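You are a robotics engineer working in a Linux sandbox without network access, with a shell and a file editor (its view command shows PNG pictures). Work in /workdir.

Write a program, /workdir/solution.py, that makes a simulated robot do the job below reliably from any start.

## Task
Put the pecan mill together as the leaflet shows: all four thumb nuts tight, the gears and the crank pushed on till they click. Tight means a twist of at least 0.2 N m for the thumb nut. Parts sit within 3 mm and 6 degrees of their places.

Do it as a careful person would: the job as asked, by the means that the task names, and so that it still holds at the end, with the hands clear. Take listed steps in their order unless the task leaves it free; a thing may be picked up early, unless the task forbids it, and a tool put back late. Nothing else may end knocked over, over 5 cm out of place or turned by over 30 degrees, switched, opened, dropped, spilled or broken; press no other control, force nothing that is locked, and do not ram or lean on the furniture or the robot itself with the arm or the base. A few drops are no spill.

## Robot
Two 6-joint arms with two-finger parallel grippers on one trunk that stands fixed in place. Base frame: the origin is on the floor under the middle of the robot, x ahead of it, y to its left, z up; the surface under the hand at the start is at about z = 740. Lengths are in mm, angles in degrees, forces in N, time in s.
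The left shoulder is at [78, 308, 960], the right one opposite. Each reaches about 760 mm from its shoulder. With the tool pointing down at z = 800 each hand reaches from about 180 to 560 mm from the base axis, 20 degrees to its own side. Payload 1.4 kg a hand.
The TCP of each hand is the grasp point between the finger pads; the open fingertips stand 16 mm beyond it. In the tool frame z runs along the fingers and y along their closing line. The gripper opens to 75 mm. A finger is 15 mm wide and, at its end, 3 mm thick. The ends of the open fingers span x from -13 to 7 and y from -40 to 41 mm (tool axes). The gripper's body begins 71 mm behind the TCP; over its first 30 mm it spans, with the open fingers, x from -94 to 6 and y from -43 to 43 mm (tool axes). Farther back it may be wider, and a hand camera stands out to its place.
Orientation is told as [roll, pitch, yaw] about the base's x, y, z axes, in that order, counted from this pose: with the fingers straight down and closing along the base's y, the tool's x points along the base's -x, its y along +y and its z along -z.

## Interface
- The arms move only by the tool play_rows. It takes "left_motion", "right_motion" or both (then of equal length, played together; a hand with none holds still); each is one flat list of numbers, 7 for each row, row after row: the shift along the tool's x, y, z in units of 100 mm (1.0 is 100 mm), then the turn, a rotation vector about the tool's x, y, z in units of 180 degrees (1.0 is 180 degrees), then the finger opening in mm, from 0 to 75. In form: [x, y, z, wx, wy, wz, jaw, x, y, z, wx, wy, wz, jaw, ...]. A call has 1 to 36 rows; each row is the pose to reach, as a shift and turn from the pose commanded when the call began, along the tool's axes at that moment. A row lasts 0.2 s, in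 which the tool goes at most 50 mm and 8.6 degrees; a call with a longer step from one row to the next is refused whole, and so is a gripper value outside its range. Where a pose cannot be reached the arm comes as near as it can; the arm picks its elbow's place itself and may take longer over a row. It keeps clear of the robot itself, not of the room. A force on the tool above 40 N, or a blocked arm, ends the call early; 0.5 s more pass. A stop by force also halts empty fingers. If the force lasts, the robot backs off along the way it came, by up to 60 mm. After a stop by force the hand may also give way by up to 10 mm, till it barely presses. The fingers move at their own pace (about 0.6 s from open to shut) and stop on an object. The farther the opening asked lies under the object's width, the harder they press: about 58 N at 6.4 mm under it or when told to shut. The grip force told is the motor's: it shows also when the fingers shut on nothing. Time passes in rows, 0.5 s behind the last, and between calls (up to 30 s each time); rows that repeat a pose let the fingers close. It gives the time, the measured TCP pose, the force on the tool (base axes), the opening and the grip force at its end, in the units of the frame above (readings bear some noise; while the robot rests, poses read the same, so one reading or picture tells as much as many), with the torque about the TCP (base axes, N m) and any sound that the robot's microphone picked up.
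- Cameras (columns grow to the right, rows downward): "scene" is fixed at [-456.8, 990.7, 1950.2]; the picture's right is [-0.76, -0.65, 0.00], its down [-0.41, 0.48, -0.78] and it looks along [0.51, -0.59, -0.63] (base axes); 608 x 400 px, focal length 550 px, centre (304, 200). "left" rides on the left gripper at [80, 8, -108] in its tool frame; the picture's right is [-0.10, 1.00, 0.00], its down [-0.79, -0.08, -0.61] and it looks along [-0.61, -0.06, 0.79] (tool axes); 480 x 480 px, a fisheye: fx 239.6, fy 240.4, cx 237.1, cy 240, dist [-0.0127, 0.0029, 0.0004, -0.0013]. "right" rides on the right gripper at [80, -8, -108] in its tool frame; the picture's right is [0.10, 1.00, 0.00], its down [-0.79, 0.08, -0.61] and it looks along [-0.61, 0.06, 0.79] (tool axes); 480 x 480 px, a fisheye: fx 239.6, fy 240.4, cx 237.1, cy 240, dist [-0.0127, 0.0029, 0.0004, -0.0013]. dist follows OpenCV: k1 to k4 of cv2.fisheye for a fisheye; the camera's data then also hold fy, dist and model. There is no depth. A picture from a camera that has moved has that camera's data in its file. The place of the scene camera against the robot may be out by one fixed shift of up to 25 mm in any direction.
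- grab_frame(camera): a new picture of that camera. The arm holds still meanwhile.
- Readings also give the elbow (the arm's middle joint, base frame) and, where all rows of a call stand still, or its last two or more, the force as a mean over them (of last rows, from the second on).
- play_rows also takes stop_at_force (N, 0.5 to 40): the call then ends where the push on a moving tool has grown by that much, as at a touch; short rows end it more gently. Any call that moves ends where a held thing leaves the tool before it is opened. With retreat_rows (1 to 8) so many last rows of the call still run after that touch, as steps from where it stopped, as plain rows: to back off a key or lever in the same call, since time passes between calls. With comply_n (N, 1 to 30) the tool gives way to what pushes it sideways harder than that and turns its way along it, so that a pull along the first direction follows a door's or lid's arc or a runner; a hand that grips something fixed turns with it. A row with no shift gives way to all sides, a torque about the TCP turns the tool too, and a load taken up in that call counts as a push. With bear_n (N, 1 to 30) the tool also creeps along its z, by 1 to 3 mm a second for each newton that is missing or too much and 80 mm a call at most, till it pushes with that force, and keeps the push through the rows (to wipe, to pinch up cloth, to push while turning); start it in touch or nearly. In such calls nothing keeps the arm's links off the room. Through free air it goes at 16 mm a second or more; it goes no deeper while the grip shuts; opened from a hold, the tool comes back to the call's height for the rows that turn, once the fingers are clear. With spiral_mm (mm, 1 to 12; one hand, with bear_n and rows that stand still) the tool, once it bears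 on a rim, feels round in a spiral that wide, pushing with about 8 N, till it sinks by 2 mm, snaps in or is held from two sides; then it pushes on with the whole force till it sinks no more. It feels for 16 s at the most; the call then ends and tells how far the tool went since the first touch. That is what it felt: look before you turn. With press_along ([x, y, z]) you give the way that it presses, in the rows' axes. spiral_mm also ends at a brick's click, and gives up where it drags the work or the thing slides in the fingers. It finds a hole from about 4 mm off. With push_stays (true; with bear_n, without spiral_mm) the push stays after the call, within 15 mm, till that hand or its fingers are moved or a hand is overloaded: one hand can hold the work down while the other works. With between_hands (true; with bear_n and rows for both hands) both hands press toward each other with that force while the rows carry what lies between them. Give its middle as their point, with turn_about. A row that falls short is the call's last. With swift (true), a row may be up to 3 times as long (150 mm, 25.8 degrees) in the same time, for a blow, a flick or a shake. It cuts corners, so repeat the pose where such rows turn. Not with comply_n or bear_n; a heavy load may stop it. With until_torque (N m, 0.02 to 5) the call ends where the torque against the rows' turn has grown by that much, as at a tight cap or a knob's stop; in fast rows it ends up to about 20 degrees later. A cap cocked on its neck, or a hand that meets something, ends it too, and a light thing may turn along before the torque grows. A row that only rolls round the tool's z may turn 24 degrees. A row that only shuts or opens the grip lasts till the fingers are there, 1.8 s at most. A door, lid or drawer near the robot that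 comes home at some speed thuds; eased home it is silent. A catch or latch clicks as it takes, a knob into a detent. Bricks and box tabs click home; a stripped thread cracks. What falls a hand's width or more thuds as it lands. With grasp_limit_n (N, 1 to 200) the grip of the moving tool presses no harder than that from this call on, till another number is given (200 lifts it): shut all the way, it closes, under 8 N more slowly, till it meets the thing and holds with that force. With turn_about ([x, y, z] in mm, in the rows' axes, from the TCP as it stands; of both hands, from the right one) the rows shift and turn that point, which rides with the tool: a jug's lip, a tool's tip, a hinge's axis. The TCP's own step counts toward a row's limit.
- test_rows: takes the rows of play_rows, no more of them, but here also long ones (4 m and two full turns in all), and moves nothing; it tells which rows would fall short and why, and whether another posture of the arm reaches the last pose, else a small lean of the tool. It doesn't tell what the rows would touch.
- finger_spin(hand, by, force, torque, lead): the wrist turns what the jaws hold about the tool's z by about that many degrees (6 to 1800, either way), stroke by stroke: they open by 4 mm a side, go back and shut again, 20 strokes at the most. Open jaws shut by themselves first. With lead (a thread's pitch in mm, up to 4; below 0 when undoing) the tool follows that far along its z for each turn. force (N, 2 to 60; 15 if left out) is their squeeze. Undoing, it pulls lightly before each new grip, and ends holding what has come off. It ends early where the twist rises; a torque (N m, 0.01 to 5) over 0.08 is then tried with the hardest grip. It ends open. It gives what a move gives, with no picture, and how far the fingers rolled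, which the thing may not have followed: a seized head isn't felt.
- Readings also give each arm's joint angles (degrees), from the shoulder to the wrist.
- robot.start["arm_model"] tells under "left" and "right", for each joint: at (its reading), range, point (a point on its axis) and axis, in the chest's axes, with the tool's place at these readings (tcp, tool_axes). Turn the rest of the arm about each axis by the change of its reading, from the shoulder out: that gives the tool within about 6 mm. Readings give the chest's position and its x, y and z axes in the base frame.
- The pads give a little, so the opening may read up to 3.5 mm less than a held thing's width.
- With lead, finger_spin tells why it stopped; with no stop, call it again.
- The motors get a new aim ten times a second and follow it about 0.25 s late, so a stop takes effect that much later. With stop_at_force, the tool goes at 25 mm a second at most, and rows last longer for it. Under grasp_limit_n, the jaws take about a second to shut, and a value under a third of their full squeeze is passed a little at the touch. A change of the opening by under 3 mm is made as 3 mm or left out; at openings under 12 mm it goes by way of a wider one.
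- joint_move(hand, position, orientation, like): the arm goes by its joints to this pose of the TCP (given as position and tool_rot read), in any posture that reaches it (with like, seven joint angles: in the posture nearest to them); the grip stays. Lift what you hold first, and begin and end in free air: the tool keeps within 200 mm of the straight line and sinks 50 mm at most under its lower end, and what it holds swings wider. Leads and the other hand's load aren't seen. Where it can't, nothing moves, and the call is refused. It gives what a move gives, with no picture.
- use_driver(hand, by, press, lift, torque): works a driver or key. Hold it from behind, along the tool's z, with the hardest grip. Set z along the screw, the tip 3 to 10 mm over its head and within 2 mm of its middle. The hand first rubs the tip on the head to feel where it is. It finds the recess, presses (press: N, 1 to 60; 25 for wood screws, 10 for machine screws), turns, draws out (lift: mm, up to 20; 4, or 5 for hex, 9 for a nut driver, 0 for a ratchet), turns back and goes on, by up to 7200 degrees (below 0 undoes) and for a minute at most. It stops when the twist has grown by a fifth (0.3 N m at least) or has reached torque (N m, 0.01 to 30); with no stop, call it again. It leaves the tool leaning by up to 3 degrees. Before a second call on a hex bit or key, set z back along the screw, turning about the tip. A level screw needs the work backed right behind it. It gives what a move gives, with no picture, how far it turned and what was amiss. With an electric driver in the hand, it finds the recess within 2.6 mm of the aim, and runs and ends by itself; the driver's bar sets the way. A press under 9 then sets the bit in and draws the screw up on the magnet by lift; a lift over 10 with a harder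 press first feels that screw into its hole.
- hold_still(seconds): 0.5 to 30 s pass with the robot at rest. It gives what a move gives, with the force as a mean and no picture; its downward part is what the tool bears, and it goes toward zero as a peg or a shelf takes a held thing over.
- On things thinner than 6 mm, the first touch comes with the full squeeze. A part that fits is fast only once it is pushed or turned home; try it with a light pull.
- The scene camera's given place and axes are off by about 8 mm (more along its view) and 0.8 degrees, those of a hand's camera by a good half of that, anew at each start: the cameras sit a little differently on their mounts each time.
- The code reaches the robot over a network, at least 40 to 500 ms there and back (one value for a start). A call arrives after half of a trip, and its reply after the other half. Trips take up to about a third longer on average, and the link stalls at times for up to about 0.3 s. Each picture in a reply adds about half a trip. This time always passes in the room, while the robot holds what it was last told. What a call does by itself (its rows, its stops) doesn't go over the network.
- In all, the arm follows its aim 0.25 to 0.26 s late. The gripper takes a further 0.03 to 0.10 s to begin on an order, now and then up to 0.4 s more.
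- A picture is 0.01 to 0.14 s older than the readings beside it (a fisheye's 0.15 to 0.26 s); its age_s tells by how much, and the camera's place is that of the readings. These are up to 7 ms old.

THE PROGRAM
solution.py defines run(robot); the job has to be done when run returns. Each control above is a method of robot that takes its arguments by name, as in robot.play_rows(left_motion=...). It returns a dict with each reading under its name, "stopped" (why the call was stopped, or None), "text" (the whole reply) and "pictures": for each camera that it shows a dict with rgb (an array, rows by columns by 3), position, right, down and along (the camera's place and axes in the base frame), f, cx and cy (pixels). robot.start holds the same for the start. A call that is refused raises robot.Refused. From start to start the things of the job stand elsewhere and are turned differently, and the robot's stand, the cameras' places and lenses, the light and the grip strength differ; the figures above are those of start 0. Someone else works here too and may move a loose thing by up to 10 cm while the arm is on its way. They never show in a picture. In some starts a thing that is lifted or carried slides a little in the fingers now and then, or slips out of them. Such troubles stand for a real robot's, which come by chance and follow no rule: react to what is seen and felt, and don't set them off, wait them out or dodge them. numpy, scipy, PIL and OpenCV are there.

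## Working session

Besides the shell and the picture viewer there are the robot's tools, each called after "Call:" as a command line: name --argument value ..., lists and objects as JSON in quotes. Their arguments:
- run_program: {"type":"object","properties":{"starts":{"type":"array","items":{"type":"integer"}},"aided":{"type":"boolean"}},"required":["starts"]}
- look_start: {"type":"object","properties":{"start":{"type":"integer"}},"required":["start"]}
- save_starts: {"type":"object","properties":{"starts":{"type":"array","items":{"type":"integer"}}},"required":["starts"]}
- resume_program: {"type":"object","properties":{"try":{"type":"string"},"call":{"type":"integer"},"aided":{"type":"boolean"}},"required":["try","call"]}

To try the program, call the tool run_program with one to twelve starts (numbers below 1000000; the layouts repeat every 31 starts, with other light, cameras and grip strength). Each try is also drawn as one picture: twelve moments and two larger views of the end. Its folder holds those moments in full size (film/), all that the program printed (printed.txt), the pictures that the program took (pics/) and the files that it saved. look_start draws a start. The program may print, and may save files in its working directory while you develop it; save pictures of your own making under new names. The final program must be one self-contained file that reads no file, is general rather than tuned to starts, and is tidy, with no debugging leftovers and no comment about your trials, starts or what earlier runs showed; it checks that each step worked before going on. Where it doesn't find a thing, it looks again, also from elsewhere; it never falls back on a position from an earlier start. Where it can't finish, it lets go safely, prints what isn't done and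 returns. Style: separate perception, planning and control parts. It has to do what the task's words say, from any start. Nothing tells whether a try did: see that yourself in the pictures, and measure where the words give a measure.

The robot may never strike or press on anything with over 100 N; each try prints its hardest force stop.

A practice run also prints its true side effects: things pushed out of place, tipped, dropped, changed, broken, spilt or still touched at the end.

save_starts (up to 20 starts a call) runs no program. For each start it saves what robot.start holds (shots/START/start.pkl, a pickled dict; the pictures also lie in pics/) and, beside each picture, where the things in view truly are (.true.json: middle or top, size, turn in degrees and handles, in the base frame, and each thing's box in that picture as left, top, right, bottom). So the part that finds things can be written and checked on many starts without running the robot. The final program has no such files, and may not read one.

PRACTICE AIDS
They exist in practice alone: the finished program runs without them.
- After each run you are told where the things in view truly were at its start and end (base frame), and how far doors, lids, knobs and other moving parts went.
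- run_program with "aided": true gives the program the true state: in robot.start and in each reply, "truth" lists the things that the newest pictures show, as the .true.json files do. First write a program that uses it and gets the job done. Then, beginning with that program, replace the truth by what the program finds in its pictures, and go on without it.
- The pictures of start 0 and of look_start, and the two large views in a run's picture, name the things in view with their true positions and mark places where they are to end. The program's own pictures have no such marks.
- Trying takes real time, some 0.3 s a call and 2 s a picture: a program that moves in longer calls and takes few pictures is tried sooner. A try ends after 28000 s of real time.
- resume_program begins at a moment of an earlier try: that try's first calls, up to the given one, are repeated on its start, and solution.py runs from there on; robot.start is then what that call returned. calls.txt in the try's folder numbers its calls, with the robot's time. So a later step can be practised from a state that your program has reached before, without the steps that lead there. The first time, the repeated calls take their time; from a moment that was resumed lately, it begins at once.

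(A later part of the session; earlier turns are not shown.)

```bash
cd /workdir; cat src/54_millplan.py src/60_control.py
```

```text
# ---------------------------------------------------------------- planning: where the mill should stand

Shove = namedtuple("Shove", "way in_the_way kept_free")
BASE = Shape([box((-100, 100), (-76, 64), (0, FLOOR))])
LANE = Shape([box((-45, 45), (-190, -76), (0, FLOOR))])  # where the catch box is brought in
HARD_SEATS = [*WHITE_SEATS, *ROLLER_SEATS, *PRESS_SEATS, BOX_PUSH, BOX_START, *BLUE_SEATS, *NUT_SEATS]


def first_seat(kind):
    return BOX_START if kind is BOX else next(seat for seat in LEAFLET if seat.kind is kind)


def before(seat, mill):
    """The robot and the mill, as it is when a seat's turn comes."""
    earlier = LEAFLET[:LEAFLET.index(seat)] if seat in LEAFLET else []
    return [(ROBOT, np.eye(4)), (FRAME, mill)] + [(other.kind.shape, mill @ other.place) for other in earlier]


def within_reach(arms, mill, limit):
    return (all(seat_costs(arms, seat, mill, before(seat, mill))[:, seat.kind.handy | (seat.kind is CRANK)].min()
                - grip_costs(seat.kind)[seat.serving].min() < limit for seat in HARD_SEATS)
            and all(plan_sweep(arms, seat, mill, before(seat, mill)).arm for seat in NUT_SEATS))


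def stranded(arms, bench, mill):
    """The loose parts that the mill, standing at a place, will keep the hands from when their turn comes."""
    return [part for part in bench.loose if gap(part.place, mill)[0] < 300
            and not any_picks(arms, part, before(first_seat(part.kind), mill) + bench.cradles)]


def plan_aside(arms, bench, holds, mill, kept_free, least=1.0):
    """Where to lay a part that must not stay where it is, with the mill to stand at a place."""
    part = holds[0].part
    seat = first_seat(part.kind)
    onward, room = seat_costs(arms, seat, mill, before(seat, mill)), bench.room([part], kept_free)
    for clutter in (bench.clutter, []):
        obstacles = bench.obstacles(part) + before(seat, mill)[1:] + clutter
        put = plan_rest(arms, part.kind, holds, onward, room, (part.place[:2, 3] + (380, 0)) / 2, obstacles, 6, least)
        if put.hold:
            return put
    return NO_PUT


def stretch(mills):
    """By how much the mill stands too far from the shoulders, or its front too near the chest, at a rough count."""
    seats = np.array([(mills @ seat.place)[:, :2, 3] for seat in WHITE_SEATS + ROLLER_SEATS])
    far = np.min([np.linalg.norm(seats - arm_base(side)[:2], axis=-1) for side in SIGNS], axis=0).max(axis=0)
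    spans = np.array([[(mills @ seat.place)[:, :2, 3] - arm_base(side)[:2] for seat in NUT_SEATS] for side in SIGNS])
    behind = np.sum(unit(spans) * mills[:, :2, 0], axis=-1) * np.sign(STUDS)[:, :1]
    nuts = (np.linalg.norm(spans, axis=-1) - np.interp(behind, (-0.5, 0, 0.5), (600, 545, 475))).min(axis=0).max(axis=0)
    front = (mills @ shift(y=-300))[:, 0, 3]
    return np.max([far - 525, nuts, 150 - front, 0.3 * (front - 640), 350 - mills[:, 0, 3]], axis=0)


def flat_ways(start, goal):
    """Ways over the bench between two places: shifting and turning at once, or one after the other."""
    step, angle = goal[:3, 3] - start[:3, 3], wrap(yaw_of(goal) - yaw_of(start))
    shares = np.linspace(0, 1, int(np.linalg.norm(step) / 20 + abs(angle) / 10) + 2)
    late, early = np.clip(2 * shares - 1, 0, 1), np.clip(2 * shares, 0, 1)
    for shifts, turns in ((shares, shares), (early, late), (late, early)):
        way = np.tile(start, (len(shares), 1, 1))
        way[:, :3, 3] += shifts[:, None] * step
        way[:, :3, :3] = Rotation.from_rotvec(np.radians(angle * turns)[:, None] * Z).as_matrix() @ start[:3, :3]
        yield way


def flat_distance(shape, places, points):
    """For each place of an oblong shape, the distance of points on the bench from it."""
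    local = (points - places[:, None, :2, 3]) @ places[:, :2, :2]
    return np.maximum(shape.corners[:, :2].min(0) - local, local - shape.corners[:, :2].max(0)).max(axis=-1)


def shoves(bench, goals, covered):
    """For each goal of the mill that nothing fixed bars, the cheapest way there with the parts that lie in it."""
    barred = np.any([footprint(cradle) for cradle in bench.cradles] + [covered], axis=0)
    brink = distance_transform_edt(~bench.top) > 24 / CELL
    rims = [cells & ~cv2.erode(np.uint8(cells), np.ones((3, 3))).astype(bool) for cells in (barred, brink)]
    groups = [CELLS[rim][::2] for rim in rims] + [apply(part.place, part.kind.balls[::8, :3])[:, :2] for part in bench.loose]
    points, owner = np.vstack(groups), np.repeat(np.arange(len(groups)), [len(group) for group in groups])
    near = np.linalg.norm(points - bench.mill[:2, 3], axis=1) < 480
    points, owner = points[near], owner[near]
    needed = np.minimum(12, flat_distance(BASE, bench.mill[None], points)[0] - 2)
    in_lane = ~np.isin(owner, [1] + [2 + k for k, part in enumerate(bench.loose) if part.kind is BOX])
    for index, goal in enumerate(goals):
        lane = set(owner[in_lane & (flat_distance(LANE, goal[None], points)[0] < np.where(owner, 6, -6))])
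        options = []
        for way in flat_ways(bench.mill, goal) if 0 not in lane else ():
            hit = lane | set(owner[flat_distance(BASE, way, points).min(axis=0) < needed])
            if not hit & ({0, 1} | {2 + k for k, part in enumerate(bench.loose) if part in bench.fixed}):
                options.append((index, way, [bench.loose[k - 2] for k in hit]))
        if options:
            yield min(options, key=lambda option: len(option[2]))


def shove_along(way, in_the_way):
    swept = [footprint((BASE, a), (BASE, b)) for a, b in zip(way, way[1:])] + [footprint((LANE, way[-1]))]
    return Shove(way, in_the_way, np.any(swept, axis=0))


def plan_shove(arms, bench, goal=None):
    """A way for the mill to where the hands reach all its seats, to an earlier goal if it can be; it may also stay."""
    if goal is not None:
        far, wide = gap(bench.mill, goal)
        there = far < 14 and wide < 6 and within_reach(arms, bench.mill, 3.5 if far > 6 or wide > 3 else 8)
        for covered in (bench.covered, bench.covered & False):
            for _, way, in_the_way in shoves(bench, np.array([bench.mill, goal][not there:]), covered):
                return shove_along(way, in_the_way)
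    goals = np.array([bench.mill] + [flat_pose(x, y, yaw, TABLE) for x in range(360, 580, 20) for y in range(-200, 220, 25)
                                     for yaw in range(-225, 50, 15)])
    far, wide = gap(bench.mill, goals)
    costs = (far + wide > 0) + far / 150 + wide / 60 + np.maximum(stretch(goals) + 20, 0) / 20
    order = np.argsort(np.where(stretch(goals) < 0, costs, np.inf))[:1100]
    for covered, limit in ((bench.covered, 2.4), (bench.covered, 5), (bench.covered & False, 5)):
        options = sorted(shoves(bench, goals[order], covered), key=lambda option: costs[order[option[0]]] + 0.8 * len(option[2]))
        for _, way, in_the_way in options[:20]:
            if within_reach(arms, way[-1], limit) and (limit > 3 or not any(p.kind in ROLLERS for p in stranded(arms, bench, way[-1]))):
                return shove_along(way, in_the_way)
    return None


def plan_drag(arms, way, obstacles):
    """The arm and the grip that take the mill the farthest along a way, and how many of its places that covers."""
    best = np.inf, None, None, 0
    tools = np.array([grip.tool for grip in MILL.grips])
    tipping = max(abs(unit((inv(a) @ b)[:3, 3])[1]) for a, b in zip(way, way[1:])) * (tools[:, 2, 3] - 112) / 8
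    for arm in arms:
        costs = strain(arm, backed(way[0] @ tools, (0, 20, 50)), 30, obstacles + [(FRAME, way[0])]) + grip_costs(MILL)
        for count in range(2, len(way) + 1):
            step = np.concatenate([(way[count - 2] @ tools)[:, None], backed(way[count - 1] @ tools, (0, 45))], axis=1)
            costs = np.maximum(costs, strain(arm, step, 30, obstacles, 4.0) + grip_costs(MILL))
            rating = (costs + tipping).min() - 10 * count / len(way)
            if rating < best[0]:
                best = rating, arm, MILL.grips[(costs + tipping).argmin()], count
    return best[1:]
# ---------------------------------------------------------------- control: one arm

STIFFNESS = np.array([80.0, 80.0, 80.0, 10.0, 10.0, 10.0])  # N m a radian
FRICTION = np.array([0.22, 0.7, 0.42, 0.45, 0.45, 0.45])  # degrees by which each joint trails its aim


class Trouble(Exception):
    """A step has not worked out."""


class Stopped(Trouble):
    """The robot has ended a move early."""


class NoWay(Trouble):
    """A hand cannot get to a pose."""


class MillAstray(Trouble):
    """The mill does not show where it should."""


class PartAstray(Trouble):
    def __init__(self, part):
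        super().__init__(f"the {part.kind.name} is not where it was")
        self.part = part


class Link:
    """The robot, with its newest readings and the sounds that it has heard."""

    def __init__(self, robot):
        self.robot, self.reply, self.heard = robot, robot.start, ""

    def play(self, **arguments):
        self.reply = self.robot.play_rows(**arguments)
        self.heard += "".join(line for line in self.reply["text"].splitlines() if "heard" in line)
        count_call(self.reply)  #D
        return self.reply["stopped"] or ("out of reach" in self.reply["text"] and "out of reach")

    def settle(self, hand):
        """Makes the pose that a hand is told to keep the one that it has."""
        with suppress(self.robot.Refused):
            self.reply = self.robot.joint_move(hand=hand, position=list(self.reply[f"{hand}_position"]),
                                               orientation=list(self.reply[f"{hand}_tool_rot"]))

    def picture(self, camera):
        count_call(None)  #D
        return self.robot.grab_frame(camera=camera)["pictures"][camera]


class Hand:
    """One arm and its gripper. Poses are true ones; `aim` is what the soft joints were last told."""

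    def __init__(self, link, name):
        self.link, self.name, self.side, self.jaw, self.hold = link, name, SIDES[name], OPEN, None
        self.aim, self.goal, self.trim = self.joints, self.joints, np.zeros(6)
        self.arm = Arm(self.side, inv(self.read_pose) @ camera_pose(link.reply["pictures"][name]))

    def read(self, what):
        return np.array(self.link.reply[f"{self.name}_{what}"], float)

    @property
    def read_pose(self):
        rotation = Rotation.from_euler("xyz", self.read("tool_rot"), degrees=True).as_matrix()
        return pose(self.read("position"), rotation * (-1, 1, -1))

    @property
    def joints(self):
        told = np.delete(self.read("joint angles"), 2)
        return told + np.clip(np.nan_to_num(solve(self.side, self.read_pose) - told), -0.05, 0.05)

    @property
    def tool(self):
        return self.arm.tool(self.joints)

    @property
    def width(self):
        return float(self.read("grip_width"))

    def twist(self, axis):
        """The torque that the hand bears about the z axis of a pose."""
        lever = (self.tool - axis)[:3, 3] / 1000
        return (self.read("wrist_torque") + np.cross(lever, self.read("force"))) @ axis[:3, 2]

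    def rows(self, aims, jaws):
        here = inv(chain(self.side, self.aim)[1])
        steps = pose_step(here @ chain(self.side, np.array(aims))[1])
        return np.c_[steps / (100, 100, 100, 180, 180, 180), jaws].ravel().tolist()

    def fine_steps(self, aims, last, millimetres=48.0, degrees=8.4):
        """For each aim the steps through joint space, each short enough for a row, that lead to it."""
        steps = []
        for aim in aims:
            for count in range(1, 200):
                way = last + np.linspace(0, 1, count + 1)[:, None] * (aim - last)
                tools = chain(self.side, way)[1]
                far, wide = gap(tools[:-1], tools[1:])
                if far.max() < millimetres and wide.max() < degrees:
                    break
            steps.append(way[1:])
            last = aim
        return steps

    def play(self, aims, jaw=None):
        """Runs through joint aims, with one opening for all or for each."""
        steps = self.fine_steps(np.clip(aims, LIMITS[:, 0], LIMITS[:, 1]), self.aim)
        jaws = np.broadcast_to(np.clip(self.jaw if jaw is None else jaw, 0, OPEN), len(steps))
        aims, jaws = np.vstack(steps), np.repeat(jaws, [len(s) for s in steps])
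        for k in range(0, len(aims), 36):
            rows = slice(k, k + 36)
            stop = self.link.play(**{f"{self.name}_motion": self.rows(aims[rows], jaws[rows])})
            self.aim, self.jaw = aims[rows][-1], float(jaws[rows][-1])
            if stop:
                log("  STOP", self.name, "at", self.joints, "rows", aims[rows][0], aims[rows][-1], [l for l in self.link.reply["text"].splitlines() if "reach" in l or "stop" in l][:2])  #D
                if not self.link.reply["stopped"]:
                    self.link.settle(self.name)
                self.aim = self.goal = self.joints
                raise Stopped(f"the {self.name} arm stopped: {stop}")

    def straining(self, joints, force, torque=(0, 0, 0)):
        """The aim at which the arm bears its load at a joint position, and exerts a force and a torque."""
        if np.isnan(joints).any():
            raise Trouble(f"the {self.name} arm is too short")
        weight, centre = self.hold.load if self.hold else (0.0, np.zeros(3))
        lever = chain(self.side, joints)[1][:3, :3] @ centre / 1000
        wrench = np.r_[force + weight * Z, torque + np.cross(lever, weight * Z)]
        return joints + self.trim + np.degrees(jacobian(self.side, joints).T @ wrench / STIFFNESS)

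    def follow(self, way, force=(0, 0, 0), jaw=None):
        """Runs through joint positions, aiming beyond each by the joints' friction."""
        aims, at, lead = [], self.joints, np.zeros(6)
        for joints in way:
            moving = abs(joints - at) > 0.08
            at, lead = np.where(moving, joints, at), np.where(moving, np.sign(joints - at) * FRICTION, lead)
            aims.append(self.straining(joints, force) + lead)
        self.goal = np.array(way[-1])
        self.play(aims, jaw)

    def travel(self, waypoints, jaw=None, pace=35.0):
        """Goes through joint waypoints, so many mm a row, slowing down at each."""
        self.trim, way = np.zeros(6), [self.goal]
        for steps in self.fine_steps(waypoints, self.goal, pace, pace / 5.4):
            way += list(steps[:-1])
            way += [way[-1] + (steps[-1] - way[-1]) * share for share in (0.55, 0.8, 0.93, 1.0)]
        self.follow(way[1:], jaw=jaw)

    def glide(self, *tools, pace=4.0, **options):
        """Moves the tool straight through poses, so many mm a row."""
        way = []
        for start, end in zip([self.arm.tool(self.goal), *tools], tools):
            far, wide = gap(start, end)
            way += [blend(start, end, s) for s in np.linspace(0, 1, int(max(far, 2 * wide) / pace) + 2)[1:]]
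        self.follow(self.arm.joints(np.array(way + way[-1:])), **options)

    def arrive(self, tool, way_in, within=0.8):
        """Comes to a pose along a short way, again and again, trimming the aim by what it misses."""
        across = np.eye(3) - 0.75 * np.outer(unit(way_in), unit(way_in))
        for _ in range(4):
            self.glide(shift(*-way_in) @ tool, tool, pace=3)
            if np.linalg.norm(across @ (self.tool - tool)[:3, 3]) < within:
                break
            self.trim = np.clip(self.trim + 0.8 * (self.goal - self.joints), -1, 1)

    def lean(self, tool, force, torque=(0, 0, 0)):
        """Builds up a push at a pose."""
        goal = self.arm.joints(tool)
        last, aim, self.goal = self.aim, self.straining(goal, force, torque), goal
        self.play([last + (aim - last) * min(1, k / 4) for k in range(1, 7)])

    def relax(self):
        """Stops pushing, where the hand is."""
        self.trim = np.zeros(6)
        self.lean(self.tool, np.zeros(3))

    def grip(self, jaw):
        self.play([self.aim] * 2, jaw)

    def withdraw(self, distance=50.0):
        """Draws back along the fingers, as far as the arm allows."""
        tools = backed(self.arm.tool(self.goal)[None], np.linspace(0, distance, 11))[0]
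        free = (leeway(self.arm.joints(tools)) > 0) & (clearance(carried(tools, hand_balls(OPEN)), [(ROBOT, np.eye(4))], floor=0) > -3)
        with suppress(Stopped):
            self.glide(tools[max(np.cumprod(free).sum() - 1, 0)], pace=6)

    def look(self):
        return View(self.link.picture(self.name), self.arm, self.width)


class Hold:
    """A part in a hand: the grip as it was meant, as it was taken, and as the newest picture shows it."""

    def __init__(self, arm, part, grip, miss):
        self.arm, self.part, self.kind, self.meant = arm, part, part.kind, grip
        self.taken = grip.tool @ step_pose(miss * (1, 0, 1, 0, 1, 0))  # shutting fingers centre a part and square it
        self.grip, self.cost, self.match = grip._replace(tool=self.taken), 0.0, 0.75
        self.doubt = 2.0 if part.kind in (WHITE, BLUE) else 1.0  # bearings show only their narrow sides

    @property
    def load(self):
        return self.kind.weight, apply(inv(self.grip.tool), self.kind.shape.centre)
```

```bash
cd /workdir; cat src/62_shop.py src/64_handling.py src/70_job.py
```

```text
# ---------------------------------------------------------------- control: getting about and looking round

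UNKNOWN = [(ROBOT, np.eye(4)), (Shape([box((-500, 1500), (-900, 900), (700, OVERHEAD - 30))]), np.eye(4))]
SLIM = 4.0  # the opening at which the fingers hide the least
GAZE = (250, 300, 360)  # distances to look from


class Shop:
    """Both hands, and what they know of the bench."""

    def __init__(self, robot):
        self.link = Link(robot)
        self.hands = [Hand(self.link, name) for name in SIDES]
        self.arms = [hand.arm for hand in self.hands]
        self.calibration, self.bench, self.chance = Calibration(self.arms), None, np.random.default_rng(0)

    def hand(self, arm):
        return self.hands[self.arms.index(arm)]

    def other(self, hand):
        return self.hands[hand is self.hands[0]]

    def lacking(self):
        return self.bench.lacking(*[hand.hold for hand in self.hands if hand.hold])

    @staticmethod
    def balls(hand, jaw=0.0):
        """Balls round a hand and what it holds, in tool axes."""
        held = [carried(inv(hand.hold.grip.tool), hand.hold.kind.balls)] if hand.hold else []
        return np.vstack([hand_balls(round(max(jaw, hand.width))), *held])

    def body(self, hand):
        """A hand with its arm as an obstacle to the other."""
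        return Balls(np.vstack([carried(hand.tool, self.balls(hand)), arm_balls(hand.side, hand.joints)])), np.eye(4)

    def go(self, hand, goal, jaw=None):
        """Takes a hand round all that is known to a pose or to joint angles."""
        goal = hand.arm.joints(goal) if goal.ndim == 2 else goal
        obstacles = (self.bench.obstacles() if self.bench else UNKNOWN) + [self.body(self.other(hand))]
        for clutter in (self.bench.clutter if self.bench else [], []) if leeway(goal) > -1 else ():
            way, room = route(hand.arm, hand.goal, goal, self.balls(hand, jaw or 0), obstacles + clutter, self.chance)
            if way:
                return hand.travel(way, jaw, min(35, 10 + room))
        raise NoWay(f"the {hand.name} hand finds no way")

    def park(self, hand):
        if abs(hand.goal - PARK).max() > 5:
            self.go(hand, PARK)

    def call(self, arm):
        """The hand of an arm, with the other one out of its way."""
        hand = self.hand(arm)
        self.park(self.other(hand))
        return hand

    def vantages(self, hand, spot, distances, screens):
        """Joint positions, well clear of all that is known, at which a hand sees a spot past some screens."""
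        choices = lookouts(hand.arm, spot, distances, TABLE + 120)
        tools, obstacles = hand.arm.tool(choices), self.bench.obstacles() + self.bench.clutter
        obstacles += [self.body(other) for other in self.hands if other.hold]
        clear = np.isfinite(strain(hand.arm, tools[:, None], OPEN, obstacles, 4.0))
        clear &= clearance(carried(tools, hand_balls(OPEN)), obstacles) > 25
        for shape, place in screens:
            target = apply(inv(place), [spot])
            if shape.depth(target)[0] > 5 and shape.radius > 50:
                clear[clear] = [not shape.hides(target, eye, 4.0)[0] for eye in (inv(place) @ tools[clear] @ hand.arm.mount)[:, :3, 3]]
        return choices[clear]

    def gaze(self, hand, spot, count):
        """Up to so many pictures of a spot, from unlike sides."""
        if self.bench:
            choices = self.vantages(hand, spot, GAZE, self.bench.things() if spot[2] < TABLE + 80 else [])
        else:
            choices = lookouts(hand.arm, spot, GAZE)
        views = []
        for joints in spread_out(choices, SURVEY, min(count, len(choices))):
            with suppress(Stopped, NoWay):
                self.go(self.call(hand.arm), joints, SLIM)
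                views.append(hand.look())
        return views

    def gaze_near(self, spot, count):
        """Pictures of a spot by the free hand that is nearer to it, and by the other if these are too few."""
        views = []
        for hand in sorted(self.hands, key=lambda hand: -hand.side * spot[1]):
            if not hand.hold and len(views) < count:
                views += self.gaze(hand, spot, count - len(views))
        return views

    def overview(self):
        views = []
        for hand in self.hands:
            if not hand.hold:
                for joints in SURVEY:
                    self.go(self.call(hand.arm), joints, SLIM)
                    views.append(hand.look())
        return views

    def fit_mounts(self, start):
        """Finds how the cameras sit on the hands."""
        views = []
        for hand in self.hands:
            own = [View(start["pictures"][hand.name], hand.arm, hand.width)]
            hand.travel([PARK], OPEN)
            own.append(hand.look())
            hand.arm.mount = inv(max((fit_mount(view) for view in own), key=lambda fit: fit.score).place)
            views += own
        return views

    def locate_mill(self, views):
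        """Finds the frame from closer pictures of where some pictures show red. These are added to them."""
        for count in (4, 7):
            spot = spot_mill(views)[0]
            close = [view for hand in self.hands if not hand.hold for view in self.gaze(hand, spot + 90 * Z, count)]
            views += close
            mill = find_mill(close, spot, self.calibration) if close else None
            if mill:
                return mill
        raise Trouble("the mill's frame is not to be found")

    def survey(self):
        """Finds the frame, the parts and the free room on the bench."""
        views = self.fit_mounts(self.link.robot.start) + self.overview()
        mill = self.locate_mill(views)
        finds, doubtful = take_stock(views, KIT, Bench(mill.place), self.calibration)
        places = settle(finds, self.calibration)
        self.bench = Bench(mill.place)
        for find, place in zip(finds, places):
            self.bench.add(find.kind, place)
        log("stock", self.bench.mill[:2, 3], round(yaw_of(self.bench.mill)), "lacking", [k.name for k in self.lacking()], [a.errors for a in self.arms])  #D
        self.chart(views)
        if self.lacking():
            self.search(doubtful, views)
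            self.chart(views)

    def chart(self, views):
        self.bench.chart(bare_share(views, self.bench.things() + [(CHEST, np.eye(4))]) > 0.5)

    def search(self, spots, views=None):
        """Looks for the lacking parts: at some spots, and then wherever the pictures show the least."""
        views, around = ([], spots[0] if spots else None) if views is None else (views, None)
        for attempt in range(4):
            if attempt == 2 and around is not None or not (spots or views):
                views, around = views + self.overview(), None
            if attempt or around is None:
                spots = spots[:2] + list(least_seen(views, self.bench, 2, around))
            for spot in spots:
                views += self.gaze_near(np.r_[spot[:2], TABLE + 10], 3)
            finds, spots = take_stock(views, self.lacking(), self.bench, self.calibration, around)
            for find in finds:
                self.bench.add(find.kind, find.place)
            log("search", attempt, len(views), [(f.kind.name, f.place[:3, 3].round(), round(f.score, 2)) for f in finds], "doubtful", np.round(spots))  #D
            if not self.lacking():
                return

    def look_at_mill(self, hand, view, sideways=3.0, yaw=1.0):
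        """The mill's place as a hand sees it from where it is, which is what counts for that hand's next moves."""
        held = [(hand.hold.kind.shape, hand.tool @ inv(hand.hold.grip.tool))] if hand.hold else []
        mill, match = sight_mill(view, self.bench, self.calibration, held, sideways, yaw)
        log("  mill", hand.name, round(match, 2), pose_step(inv(self.bench.mill) @ mill))  #D
        if match < 0.4:
            raise MillAstray("the mill is not where it was")
        far, wide = gap(upright(mill), self.bench.mill)
        if far > 6 or wide > 2.5:
            self.bench.mill = upright(mill)
        return mill
# ---------------------------------------------------------------- control: picking up, laying down, handing over

def has_hold(hand, width):
    return max(0.6, width - 5.5) < hand.width < width + 3.5


def check_hold(hand, view):
    """Measures how a part sits in the fingers. True if it has slid in them."""
    hold = hand.hold
    if not has_hold(hand, hold.grip.width):
        raise Trouble(f"the {hold.kind.name} is no longer in the {hand.name} hand")
    tool, match, slid = sight_held(view, hold.kind, hold.taken, hold.doubt, hold.match)
    log("  held", round(match, 2), "SLID" * slid, pose_step(inv(hold.taken) @ tool), "w", hand.width)  #D
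    if slid or match < 0.5: note(view, f"held {match:.2f}", (hold.kind.shape, inv(tool @ hand.arm.mount), [view.hand]))  #D
    hold.grip, hold.match = hold.grip._replace(tool=tool), match
    if slid:
        hold.taken, hold.doubt = tool, 2.0
    return slid


def close_in(shop, pick, doubt, sure, screens=()):
    """Brings the open fingers round a part, looking twice on the way, and shuts them."""
    hand, part, planned = shop.hand(pick.arm), pick.part, pick.part.place
    relative = inv(planned) @ pick.place @ pick.grip.tool
    approach, things = -55 * (planned @ relative)[:3, 2], shop.bench.things(part) + list(screens)
    shop.go(hand, shift(*approach) @ planned @ relative, pick.jaw)
    for share, pace in ((0.25, 8), (0, 3)):
        view = hand.look()
        seen, match = sight_part(view, part.kind, part.place, things, doubt + shop.calibration.doubt(view, part.place))
        log("  see", part.kind.name, round(match, 2), pose_step(inv(part.place) @ seen))  #D
        if match < (sure if share else 0.8 * sure):
            raise PartAstray(part)
        part.place = seen
        if part in shop.bench.loose and gap(planned, seen)[0] > 12:
            raise Trouble(f"the {part.kind.name} lies a little elsewhere")
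        hand.glide(shift(*share * approach) @ seen @ relative, pace=pace)
    miss = pose_step(inv(part.place @ relative) @ hand.tool)
    if miss[2] > -6:
        hand.grip(0)
    log("  shut", miss, "w", hand.width)  #D
    if not has_hold(hand, pick.grip.width):
        part.missed.append(part.place @ relative)
        hand.grip(pick.jaw)
        hand.glide(shift(*approach) @ hand.tool)
        raise Trouble(f"the fingers have missed the {part.kind.name}")
    hand.hold = Hold(hand.arm, part, pick.grip, miss)
    return hand


def take(shop, pick):
    """Picks a part up from the bench."""
    log("take", pick.part.kind.name, pick.part.place[:3, 3].round(), pick.arm.side, "cost", round(pick.cost, 1), "jaw", pick.jaw, "z", (pick.place @ pick.grip.tool)[:3, 2])  #D
    shop.call(pick.arm)
    hand = close_in(shop, pick, bench_doubt(pick.part.place, 6, pick.part.kind.lift, 4), 0.85)
    shop.bench.loose.remove(pick.part)
    hand.glide(shift(z=40) @ hand.arm.tool(hand.goal), pace=6)
    check_hold(hand, hand.look())
    return hand


def let_go(hand, slack=SEAT_SLACK + 2):
    """Opens the fingers where they are, without a jerk."""
    width, hand.hold = hand.hold.grip.width, None
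    hand.relax()
    hand.grip(min(OPEN, width + slack))


def lay_down(shop, hand, place):
    log("lay", hand.hold.kind.name, place[:3, 3].round())  #D
    hold = hand.hold
    shop.go(hand, shift(z=40) @ place @ hold.grip.tool)
    if check_hold(hand, hand.look()):
        raise Trouble(f"the {hold.kind.name} has slid in the fingers")
    hand.glide(shift(z=4) @ place @ hold.grip.tool)
    hand.glide(shift(z=-1) @ place @ hold.grip.tool, pace=1.5, force=-1.2 * Z)
    log("  down", pose_step(inv(place) @ hand.tool @ inv(hold.grip.tool)))  #D
    let_go(hand, PICK_SLACK)
    hold.part.place = place
    shop.bench.loose.append(hold.part)
    hand.withdraw(55)


def hand_over(shop, giver, put):
    log("hand over", giver.hold.kind.name, "to grip", put.taker.grip.width)  #D
    shop.go(giver, put.place @ giver.hold.grip.tool)
    if check_hold(giver, giver.look()):
        raise Trouble(f"the {giver.hold.kind.name} has slid in the fingers")
    part = giver.hold.part
    part.place = giver.tool @ inv(giver.hold.grip.tool)
    pick = put.taker._replace(part=part, place=part.place @ inv(put.place) @ put.taker.place)
    taker = close_in(shop, pick, spread(3, 3, 3, 2, 2, 2), 0.55, [(hand_shape(round(giver.width)), giver.tool)])
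    taker.relax()
    let_go(giver, 8)
    giver.withdraw()
    shop.park(giver)
    check_hold(taker, taker.look())


def holder(shop):
    return next((hand for hand in shop.hands if hand.hold), None)


def set_aside(shop, hand, mill, kept_free):
    """Lays a held part down where it is out of the way."""
    put = plan_aside(shop.arms, shop.bench, [hand.hold], mill, kept_free, -1.0)
    if not put.hold:
        raise Trouble(f"there is no room for the {hand.hold.kind.name}")
    lay_down(shop, hand, put.place)


def move_aside(shop, part, mill, kept_free):
    """Moves a loose part out of the way, if a hand can. The mill is to stand at a place."""
    for clutter in (shop.bench.clutter, []):
        holds = any_picks(shop.arms, part, shop.bench.obstacles(part) + clutter)
        put = plan_aside(shop.arms, shop.bench, holds, mill, kept_free) if holds else NO_PUT
        if put.hold:
            set_aside(shop, take(shop, put.hold), mill, kept_free)
            return True
    return False


def regrasp(shop, hand, seat):
    bench = shop.bench
    onward = seat_costs(shop.arms, seat, bench.mill, bench.obstacles())
    for clutter in (bench.clutter, []):
        put = plan_regrasp(shop.arms, bench, [hand.hold], onward, bench.obstacles() + clutter, -1.0)
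        if put.hold:
            return hand_over(shop, hand, put) if put.taker else lay_down(shop, hand, put.place)
    raise Trouble(f"the {seat.kind.name} cannot be taken anew")


def fetch(shop, seat):
    """Gets a part into a hand with a grip that can seat it. Gives the hand, and the part's place in the mill's axes."""
    bench = shop.bench
    for _ in range(10):
        hand = holder(shop)
        if hand and hand.hold.kind is not seat.kind:
            set_aside(shop, hand, bench.mill, footprint((LANE, bench.mill)))
        elif hand:
            stop = best_stop(hand.hold, seat, bench)
            if stop is not None:
                return hand, stop
            regrasp(shop, hand, seat)
        elif not any(part.kind is seat.kind for part in bench.loose):
            shop.search([])
            if seat.kind in shop.lacking():
                raise Trouble(f"the {seat.kind.name} is not to be found")
        elif pick := plan_fetch(shop.arms, bench, seat):
            take(shop, pick)
        else:
            blocker = find_blocker(shop.arms, bench, seat)
            near = [(Shape([barrel(110, (0, 1))]), upright(part.place)) for part in bench.loose if part.kind is seat.kind]
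            kept_free = np.any([footprint(thing) for thing in near + [(LANE, bench.mill)]], axis=0)
            if not (blocker and move_aside(shop, blocker, bench.mill, kept_free)):
                raise Trouble(f"no hand can bring the {seat.kind.name} to its place")
    raise Trouble(f"no good grip on the {seat.kind.name} is to be had")
# ---------------------------------------------------------------- the job

def recover(shop, trouble):
    """Brings the hands and what is known of the bench in order again after a step has gone wrong."""
    spots = []
    if isinstance(trouble, PartAstray):
        shop.bench.loose = [part for part in shop.bench.loose if part is not trouble.part]
        spots.append(trouble.part.place[:3, 3])
    for hand in shop.hands:
        if hand.hold and not has_hold(hand, hand.hold.grip.width):
            spots.append(hand.tool[:3, 3])
            hand.hold = None
        if not hand.hold and abs(hand.goal - PARK).max() > 5:
            if hand.jaw == 0:
                hand.grip(hand.width + 12)
            hand.withdraw(30)
    if isinstance(trouble, MillAstray):
        shop.bench.mill = shop.locate_mill(shop.gaze_near(shop.bench.mill[:3, 3] + 90 * Z, 3)).place
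    if spots and shop.lacking():
        shop.search(spots)


def attempt(shop, step, *arguments):
    """Does a step, and tries again when it goes wrong."""
    trouble = None
    for _ in range(6):
        try:
            if trouble and shop.bench:
                recover(shop, trouble)
            return step(shop, *arguments)
        except Trouble as new:
            trouble = new
            print(f"Trying again: {trouble}.")
            log("TROUBLE", trouble, trace=True)  #D
    raise trouble


def steps():
    """The job's steps in the leaflet's order, each with what it is called."""
    yield "finding the parts", Shop.survey
    yield "standing the frame within reach", stand_mill
    for seat in LEAFLET:
        yield f"putting the {seat.kind.name} in", put_in, BOX_START if seat is BOX_SEAT else seat
        if seat is BOX_SEAT:
            yield "sliding the catch box home", slide_box_home
        if seat in NUT_SEATS:
            yield "tightening the thumb nut", screw_down, seat


def clear_away(shop):
    """Lays down what is still held, and takes the hands out of the way."""
    if holder(shop):
        set_aside(shop, holder(shop), shop.bench.mill, False)
    for hand in shop.hands:
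        shop.park(hand)


def run(robot):
    shop, left = Shop(robot), list(steps())
    shop, left = dev_begin(robot, shop, left)  #D
    try:
        while left:
            dev_step(shop, left)  #D
            attempt(shop, *left[0][1:])
            left.pop(0)
    except Trouble as trouble:
        print(f"Giving up: {trouble}. Not done: {'; '.join(step[0] for step in left)}.")
    try:
        attempt(shop, clear_away)
    except Trouble as trouble:
        print(f"The hands are not clear: {trouble}.")
    if not left:
        print("The mill is put together.")
    dev_end(shop)  #D
```

```bash
cd /workdir; cat src/66_fitting.py
```

```text
# ---------------------------------------------------------------- control: work on the mill

DRAG_FORCE, DRAG_RADIUS = 9.0, 0.075  # the frame's friction on the bench (N), and how far from its middle that acts (m)


def grasp_mill(shop, hand, tool, jaw):
    """Shuts a hand on the mill at a pose in its axes. Gives the mill's place as that hand sees it."""
    shop.go(hand, shop.bench.mill @ tool @ shift(z=-50), jaw)
    planned = shop.bench.mill
    mill = shop.look_at_mill(hand, hand.look())
    if gap(planned, mill)[0] > 15:
        raise Trouble("the mill stands a little elsewhere")
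    hand.glide(mill @ tool, pace=3)
    hand.grip(0)
    if hand.width < 0.6:
        raise Trouble("the fingers have missed the mill")
    return mill


def release_mill(hand, jaw):
    hand.relax()
    hand.grip(jaw)
    hand.withdraw()


def drag(shop, way):
    """Slides the frame along a way, or along as much of it as one grip allows."""
    bench = shop.bench
    arm, grip, count = plan_drag(shop.arms, way, bench.obstacles()[:1] + bench.things()[1:] + bench.clutter)
    if not arm:
        arm, grip, count = plan_drag(shop.arms, way, bench.obstacles()[:1] + bench.things()[1:])
    if not arm:
        raise Trouble("no hand can move the mill")
    log("drag", arm.side, grip.width, count, len(way), "to", way[count - 1][:2, 3].round(), round(yaw_of(way[count - 1])))  #D
    hand = shop.call(arm)
    held = inv(upright(grasp_mill(shop, hand, grip.tool, grip.width + 18))) @ hand.tool
    places = [blend(a, b, share) for a, b in zip(way, way[1:count]) for share in (0.5, 1)]
    extra = np.zeros(3)
    try:
        for here, there in zip([way[0]] + places, places + places[-1:]):
            if here is not there:
                step, angle = (there - here)[:3, 3] / 1000, np.radians(wrap(yaw_of(there) - yaw_of(here)))
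                rate = np.hypot(np.linalg.norm(step), DRAG_RADIUS * angle) + 1e-6
                force = DRAG_FORCE * step / rate
                torque = DRAG_FORCE * DRAG_RADIUS ** 2 * angle / rate + np.cross(-there[:3, :3] @ held[:3, 3] / 1000, force)[2]
            pull = force + np.r_[extra[:2], 6.0]
            hand.lean(there @ held, pull, (torque + extra[2]) * Z + np.cross(-0.025 * Z, pull))
            rise = (hand.tool - there @ held)[2, 3]
            miss = np.r_[(there @ held - hand.tool)[:2, 3], wrap(yaw_of(there) - yaw_of(hand.tool @ inv(held)))]
            extra = np.clip(0.95 * extra + miss * (0.15, 0.15, 0.06), (-12, -12, -1.2), (12, 12, 1.2))
            log("  drag", miss, round(rise, 1), extra, hand.read("force"), hand.width, true_mill_now(shop))  #D
            if np.linalg.norm(miss[:2]) > 60:
                raise Trouble("the mill does not follow the hand")
            if rise > 10:  # it begins to tip
                hand.lean(shift(z=-rise) @ shift(*-0.1 * rise * force) @ hand.tool, np.zeros(3))
                break
    finally:
        bench.mill = upright(hand.tool @ inv(held))
        release_mill(hand, grip.width + 18)
    bench.mill = upright(shop.look_at_mill(hand, hand.look(), 8, 3))


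def stand_mill(shop):
    """Stands the frame where the hands reach all its seats, and clears the room round it."""
    bench, goal = shop.bench, None
    for _ in range(12):
        if holder(shop):
            set_aside(shop, holder(shop), bench.mill, footprint((LANE, bench.mill)))
        shove = plan_shove(shop.arms, bench, goal)
        if not shove:
            raise Trouble("there is no place for the mill within reach")
        goal = shove.way[-1]
        log("shove", goal[:2, 3].round(), round(yaw_of(goal)), len(shove.way), [p.kind.name for p in shove.in_the_way])  #D
        for part in dict.fromkeys(shove.in_the_way + stranded(shop.arms, bench, goal)):
            if not move_aside(shop, part, goal, shove.kept_free) and part in shove.in_the_way:
                bench.fixed.append(part)
        if any(part in bench.fixed for part in shove.in_the_way):
            goal = None
        elif sum(gap(bench.mill, goal)) > 0.1:
            drag(shop, shove.way)
        else:
            return
    raise Trouble("the mill does not come to its place")


HOPS = (0, 3, -3, 6, 0, -6)  # mm toward the camera, which tells a held part's distance the least


class Insertion:
    """A held part on its way into a seat."""

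    def __init__(self, hand, seat, mill, stop):
        self.hand, self.seat, self.grip = hand, seat, hand.hold.grip.tool
        self.goal, self.out, self.probes = mill @ stop, mill[:3, :3] @ seat.out, 0
        self.across = unit(np.cross(self.out, (self.goal @ self.grip @ hand.arm.mount - self.goal)[:3, 3] + 0.1 * X))

    @property
    def short(self):
        return self.out @ (self.hand.tool @ inv(self.grip) - self.goal)[:3, 3]

    def go(self, short):
        self.hand.glide(shift(*short * self.out) @ self.goal @ self.grip, pace=2.5)

    def probe(self, hop, short):
        """Hops aside and feels round in a spiral, pressing lightly and twisting to and fro. True if the part sinks."""
        step, shares = hop * np.cross(self.across, self.out), np.linspace(0, 1, 27)[1:]
        place = shift(*step + short * self.out) @ self.goal
        if self.probes:
            self.hand.glide(shift(*4 * self.out) @ self.hand.tool, shift(*4 * self.out) @ place @ self.grip, pace=2)
        places = [pose(place[:3, 3] + 4.5 * r * turn(self.out, angle) @ self.across,
                       turn(self.out, self.seat.twist * r * np.sin(np.radians(1.7 * angle))) @ place[:3, :3])
                  for r, angle in zip(np.sqrt(shares) * np.minimum(1, 13 * (1 - shares)), 810 * shares + 110 * self.probes)]
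        self.hand.follow(self.hand.arm.joints(np.array(places) @ self.grip), -min(1.7 + 0.4 * self.probes, 3) * self.out)
        self.probes += 1
        log("  probe", hop, round(self.short, 1), self.goal[:3, :3].T @ (self.hand.tool @ inv(self.grip) - shift(*short * self.out) @ self.goal)[:3, 3])  #D
        if self.short < short - 3:
            self.goal = shift(*step) @ self.goal
        return self.short < short - 3

    def feel_in(self):
        """Lets the part in along its way, feeling round wherever it catches. True if it gets there."""
        for _ in range(30):
            aim = max(self.short - 8, -3)
            self.go(aim)
            short = self.short
            log("  in", round(aim, 1), round(short, 1), self.goal[:3, :3].T @ (self.hand.tool @ inv(self.grip) - shift(*short * self.out) @ self.goal)[:3, 3])  #D
            if short > max(aim + 4, 2):
                if not any(self.probe(hop, short) for hop in HOPS[:6 if short > self.seat.play else 1] if self.probes < 10):
                    break
            elif aim == -3:
                break
        return self.short < self.seat.play

    def draw_out(self):
        """Draws the part back out with a light pull. False if it sticks."""
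        while (short := self.short) < self.seat.lead - 4:
            self.go(min(short + 10, self.seat.lead + 3))
            log("  out", round(self.short, 1))  #D
            if self.short < short + 2:
                return False
        return True


def take_aim(shop, hand):
    """Measures the held part and the mill in one picture, and gives the mill's place."""
    view = hand.look()
    if check_hold(hand, view):
        raise Trouble(f"the {hand.hold.kind.name} has slid in the fingers")
    return shop.look_at_mill(hand, view)


def look_from_aside(shop, hand, mill):
    """Lets the other hand measure a held part against the mill. A hand's own camera tells its distance and lean but roughly."""
    hold, helper, bench = hand.hold, shop.other(hand), shop.bench
    place, fingers = hand.tool @ inv(hold.grip.tool), (hand_shape(round(hand.width)), hand.tool)
    spot = apply(place, hold.kind.shape.centre)
    choices = shop.vantages(helper, spot, (170, 220, 280), bench.things())
    rays = spot - (helper.arm.tool(choices) @ helper.arm.mount)[:, :3, 3]
    merits = abs(unit(rays) @ hand.tool[:3, 1]) - np.linalg.norm(rays, axis=1) / 600
    for joints in choices[np.argsort(-merits)[:30:10]]:
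        with suppress(NoWay, Stopped):
            shop.go(helper, joints, SLIM)
            view = helper.look()
            there, mill_match = sight_mill(view, bench, shop.calibration, [(hold.kind.shape, place), fingers])
            tool, match = sight_grip(view, hold.kind, hold.grip.tool, there @ inv(mill) @ hand.tool, fingers[0], bench.things())
            log("  aside", round(merits.max(), 2), round(mill_match, 2), round(match, 2), pose_step(inv(hold.grip.tool) @ tool))  #D
            if mill_match > 0.45 and match > 0.75:
                hold.grip, hold.taken, hold.doubt = hold.grip._replace(tool=tool), tool, 0.3
                return


def insert(shop, hand, seat, stop):
    """Brings a held part to its stop. Gives the mill's place as the hand sees it."""
    hold, mill, mouth = hand.hold, shop.bench.mill, seat.lead * seat.out
    log("insert", seat.kind.name, hand.name, "z", (mill @ stop @ hold.grip.tool)[:3, 2])  #D

    def out_by(step):
        return mill @ shift(*step) @ stop @ hold.grip.tool

    shop.go(shop.call(hand.arm), out_by(seat.hover))
    for again in range(3):
        mill = take_aim(shop, hand)
        if again or hold.doubt > 1:
            look_from_aside(shop, hand, mill)
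        hand.arrive(out_by(0.7 * mouth + 0.3 * seat.hover), 0.7 * mill[:3, :3] @ (mouth - seat.hover))
        mill = take_aim(shop, hand)
        hand.glide(out_by(0.2 * mouth + 0.8 * seat.hover), out_by(mouth), pace=3)
        log("  mouth", apply(inv(mill) @ hand.tool @ inv(hold.grip.tool), seat.kind.shape.centre), true_seat(shop, seat, shift(*mouth) @ stop))  #D
        insertion = Insertion(hand, seat, mill, stop)
        with suppress(Stopped):
            if insertion.feel_in():
                return mill
        if not has_hold(hand, hold.grip.width):
            raise PartAstray(Part(seat.kind, mill @ stop))
        if not insertion.draw_out():
            return mill
        hand.glide(out_by(seat.hover), pace=3)
    raise Trouble(f"the {seat.kind.name} does not go in")


def look_at_seat(shop, view, seat, wanted):
    """The mill's place in a picture, and the step from a wanted place to a part that has been put in; None if it does not show."""
    bench = shop.bench
    mill = shop.look_at_mill(shop.hand(view.arm), view)
    seen, match = sight_part(view, seat.kind, mill @ bench.seated[seat], bench.things(seat), spread(2, 3, 3, 2, 2, 2))
    log("  confirm", seat.kind.name, round(match, 2), pose_step(inv(mill @ wanted) @ seen), true_seat(shop, seat, wanted))  #D
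    return mill, pose_step(inv(mill @ wanted) @ seen) if match > 0.6 else None


def confirm(shop, seat, hand=None):
    """Looks whether a part that has been let go sits in its seat: from where a hand is, and else from elsewhere."""
    bench = shop.bench
    stop = bench.seated[seat]

    def sits(view):
        return look_at_seat(shop, view, seat, stop)[1] is not None

    if not (hand and sits(hand.look()) or any(map(sits, shop.gaze_near((bench.mill @ stop)[:3, 3], 3)))):
        del bench.seated[seat]
        raise PartAstray(Part(seat.kind, bench.mill @ stop))


def put_in(shop, seat):
    """Fetches a part, brings it into its seat and lets it go there."""
    if seat in shop.bench.seated:
        return confirm(shop, seat)
    hand, stop = fetch(shop, seat)
    shop.link.heard = ""
    mill = insert(shop, hand, seat, stop)
    if seat in PRESS_SEATS:
        press_home(shop, hand, mill[:3, :3] @ seat.out)
        stop = shift(*-3 * seat.out) @ stop
    let_go(hand)
    shop.bench.seated[seat], shop.bench.turned[seat] = stop, 0.0
    hand.withdraw()
    confirm(shop, seat, hand)


def slide_box_home(shop):
    """Pushes the catch box all the way in with both fingertips, steering it to the middle."""
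    bench = shop.bench
    if BOX_START not in bench.seated:
        put_in(shop, BOX_START)
    costs = seat_costs(shop.arms, BOX_PUSH, bench.mill, bench.obstacles(BOX_START))
    if costs.min() == np.inf:
        raise Trouble("no hand reaches the catch box's front")
    side, k = np.unravel_index(costs.argmin(), costs.shape)
    hand, push = shop.call(shop.arms[side]), BOX_PUSH.kind.grips[k]
    log("push", hand.name, (bench.mill @ push.tool)[:3, 2], round(costs.min(), 1))  #D
    shop.go(hand, bench.mill @ shift(*BOX_PUSH.hover) @ BOX_SEAT.place @ push.tool, push.width + SEAT_SLACK)
    mill, offset = look_at_seat(shop, hand.look(), BOX_START, BOX_SEAT.place)
    if offset is None:
        offset = pose_step(inv(BOX_SEAT.place) @ bench.seated[BOX_START])
    way = [mill @ shift(share * offset[0], y) @ BOX_SEAT.place @ push.tool for share, y in ((1, offset[1]), (0, -6), (0, 2))]
    hand.glide(*way, pace=3)
    hand.lean(way[-1], 3 * mill[:3, 1])
    left = -(inv(mill) @ hand.tool @ inv(push.tool) - BOX_SEAT.place)[1, 3]
    if left > -7:
        bench.seated[BOX_START] = shift(y=-max(left, 0)) @ BOX_SEAT.place
    hand.withdraw(35)
    offset = look_at_seat(shop, hand.look(), BOX_START, BOX_SEAT.place)[1]
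    log("  pushed", round(left, 1), offset)  #D
    if not (-7 < left < 2.5 or offset is not None and abs(offset[1]) < 2.5):
        raise Trouble("the catch box does not slide home")
    bench.seated[BOX_SEAT] = bench.seated.pop(BOX_START)


def press_home(shop, hand, out):
    """Pushes a held gear or crank on till it clicks, while the other hand steadies the mill by its hopper."""
    def clicked():
        return "snap" in shop.link.heard or "click" in shop.link.heard

    if clicked():
        return
    bench, helper = shop.bench, shop.other(hand)
    hand.relax()
    hopper = Part(HOPPER, bench.mill @ bench.seated[HOPPER_SEAT])
    braces = picks([helper.arm], hopper, bench.obstacles(HOPPER_SEAT) + [shop.body(hand)])
    try:
        if braces:
            grasp_mill(shop, helper, inv(bench.mill) @ braces[0].place @ braces[0].grip.tool, braces[0].jaw)
            steady = helper.tool
        home = shift(*-3 * out) @ hand.tool
        for force in range(8, 36 if braces else 18, 4):
            if braces and force % 8 == 0:
                helper.lean(steady, 0.45 * (force + 4) * out - 14 * Z)
            hand.lean(home, -force * out)
            log("  press", force, bool(braces), (hand.tool - home)[:3, 3], hand.read("force"), (helper.tool - steady)[:3, 3] if braces else "", shop.link.heard)  #D
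            if clicked():
                return
        raise Trouble(f"the {hand.hold.kind.name} does not click")
    finally:
        hand.relax()
        if braces:
            release_mill(helper, braces[0].jaw)
            shop.park(helper)


NUT_PITCH, NUT_RISE, TIGHT = 1.1, 7.0, 0.3  # mm a turn; mm from the thread's start to the plate; N m
LIGHT_JAW = 23.5  # holds a nut lightly enough to slip on it when it is snug


class Strokes:
    """Clockwise strokes on a nut, through some of a sweep's poses."""

    def __init__(self, hand, seat, mill, sweep, turned):
        self.hand, self.axis, self.tools, self.at, self.turned = hand, mill @ seat.place, mill @ sweep.tools, sweep.entry, turned

    def make(self, first, last, jaw, anew=True):
        """Goes back with open fingers, if anew, and then forth. Gives the twist at the end, or None if the fingers have slipped off."""
        way = self.hand.arm.joints(shift(z=max(0.0, NUT_RISE - NUT_PITCH * self.turned)) @ self.tools)
        back = [self.at, *np.linspace(self.at, first, abs(self.at - first) + 1, dtype=int)] * anew
        forth = [first] * anew * (1 if jaw else 3) + list(range(first + 1, last + 1)) + [last]
        try:
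            self.hand.follow(way[back + forth], jaw=[SWEEP_JAW] * len(back) + [jaw] * len(forth))
        except Stopped:
            self.at = int(abs(way - self.hand.joints).max(axis=1).argmin())
            return None
        self.at, self.turned = last, self.turned + (jaw < SWEEP_JAW) * (last - first) * SWEEP_STEP / 360
        return self.hand.twist(self.axis)

    def run_down(self):
        """Turns the nut with a light grip till it is snug."""
        idle = self.make(0, len(self.tools) - 1, SWEEP_JAW) or 0.0
        while self.turned < 8:
            twist = self.make(0, len(self.tools) - 1, LIGHT_JAW)
            log("  stroke", round(self.turned, 1), twist and round(twist - idle, 2), "w", self.hand.width)  #D
            if twist is None or twist - idle > 0.12 and self.turned > 5:
                return

    def tighten(self):
        """Turns the nut with the hardest grip, bit by bit, till it resists enough. True if it does."""
        firsts = range(0, len(self.tools) - 2, 2)
        idle = [self.make(first, first + 2, SWEEP_JAW, not first) or 0.0 for first in firsts]
        for _ in range(4):
            rises = []
            for first, free in zip(firsts, idle):
                twist = self.make(first, first + 2, 0, not first)
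                log("  hard", first, round(self.turned, 1), twist and round(twist - free, 2), "w", self.hand.width, true_nut(DEV.shop, DEV.seat))  #D
                if twist is None or self.hand.width < 19:
                    return False
                rises.append(twist - free)
                if rises[-1] > 1.4 * TIGHT or min([0, *rises][-2:]) > TIGHT:
                    return True
        return False


def screw_down(shop, seat):
    """Runs a nut down its stud and tightens it."""
    bench = shop.bench
    if seat not in bench.seated:
        put_in(shop, seat)
    sweep = plan_sweep(shop.arms, seat, bench.mill, bench.obstacles(seat))
    if not sweep.arm:
        raise Trouble("no hand can turn the thumb nut")
    hand, entry = shop.call(sweep.arm), sweep.tools[sweep.entry]
    log("screw", hand.name, len(sweep.tools), "tilt", round(np.degrees(np.arccos(-entry[2, 2]))))  #D
    DEV.shop, DEV.seat = shop, seat  #D
    shop.go(hand, bench.mill @ shift(z=SWEEP_HOVER) @ entry, SWEEP_JAW)
    mill = shop.look_at_mill(hand, hand.look())
    hand.arrive(mill @ shift(z=NUT_RISE + 13) @ entry, -8 * Z)
    mill = shop.look_at_mill(hand, hand.look())
    hand.glide(mill @ shift(z=NUT_RISE) @ entry, pace=2.5)
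    strokes = Strokes(hand, seat, mill, sweep, bench.turned.get(seat, 0.0))
    try:
        strokes.run_down()
        tight = strokes.turned > 5 and strokes.tighten()
    finally:
        bench.turned[seat] = min(strokes.turned, 5.5)
        hand.relax()
        hand.grip(SWEEP_JAW)
        hand.glide(*(mill @ sweep.tools[np.linspace(strokes.at, sweep.entry, 6).round().astype(int)]),
                   mill @ shift(z=SWEEP_HOVER) @ entry, pace=8)
    bench.seated[seat] = seat.place
    confirm(shop, seat, hand)
    if not tight:
        raise Trouble("the thumb nut does not come tight")
```

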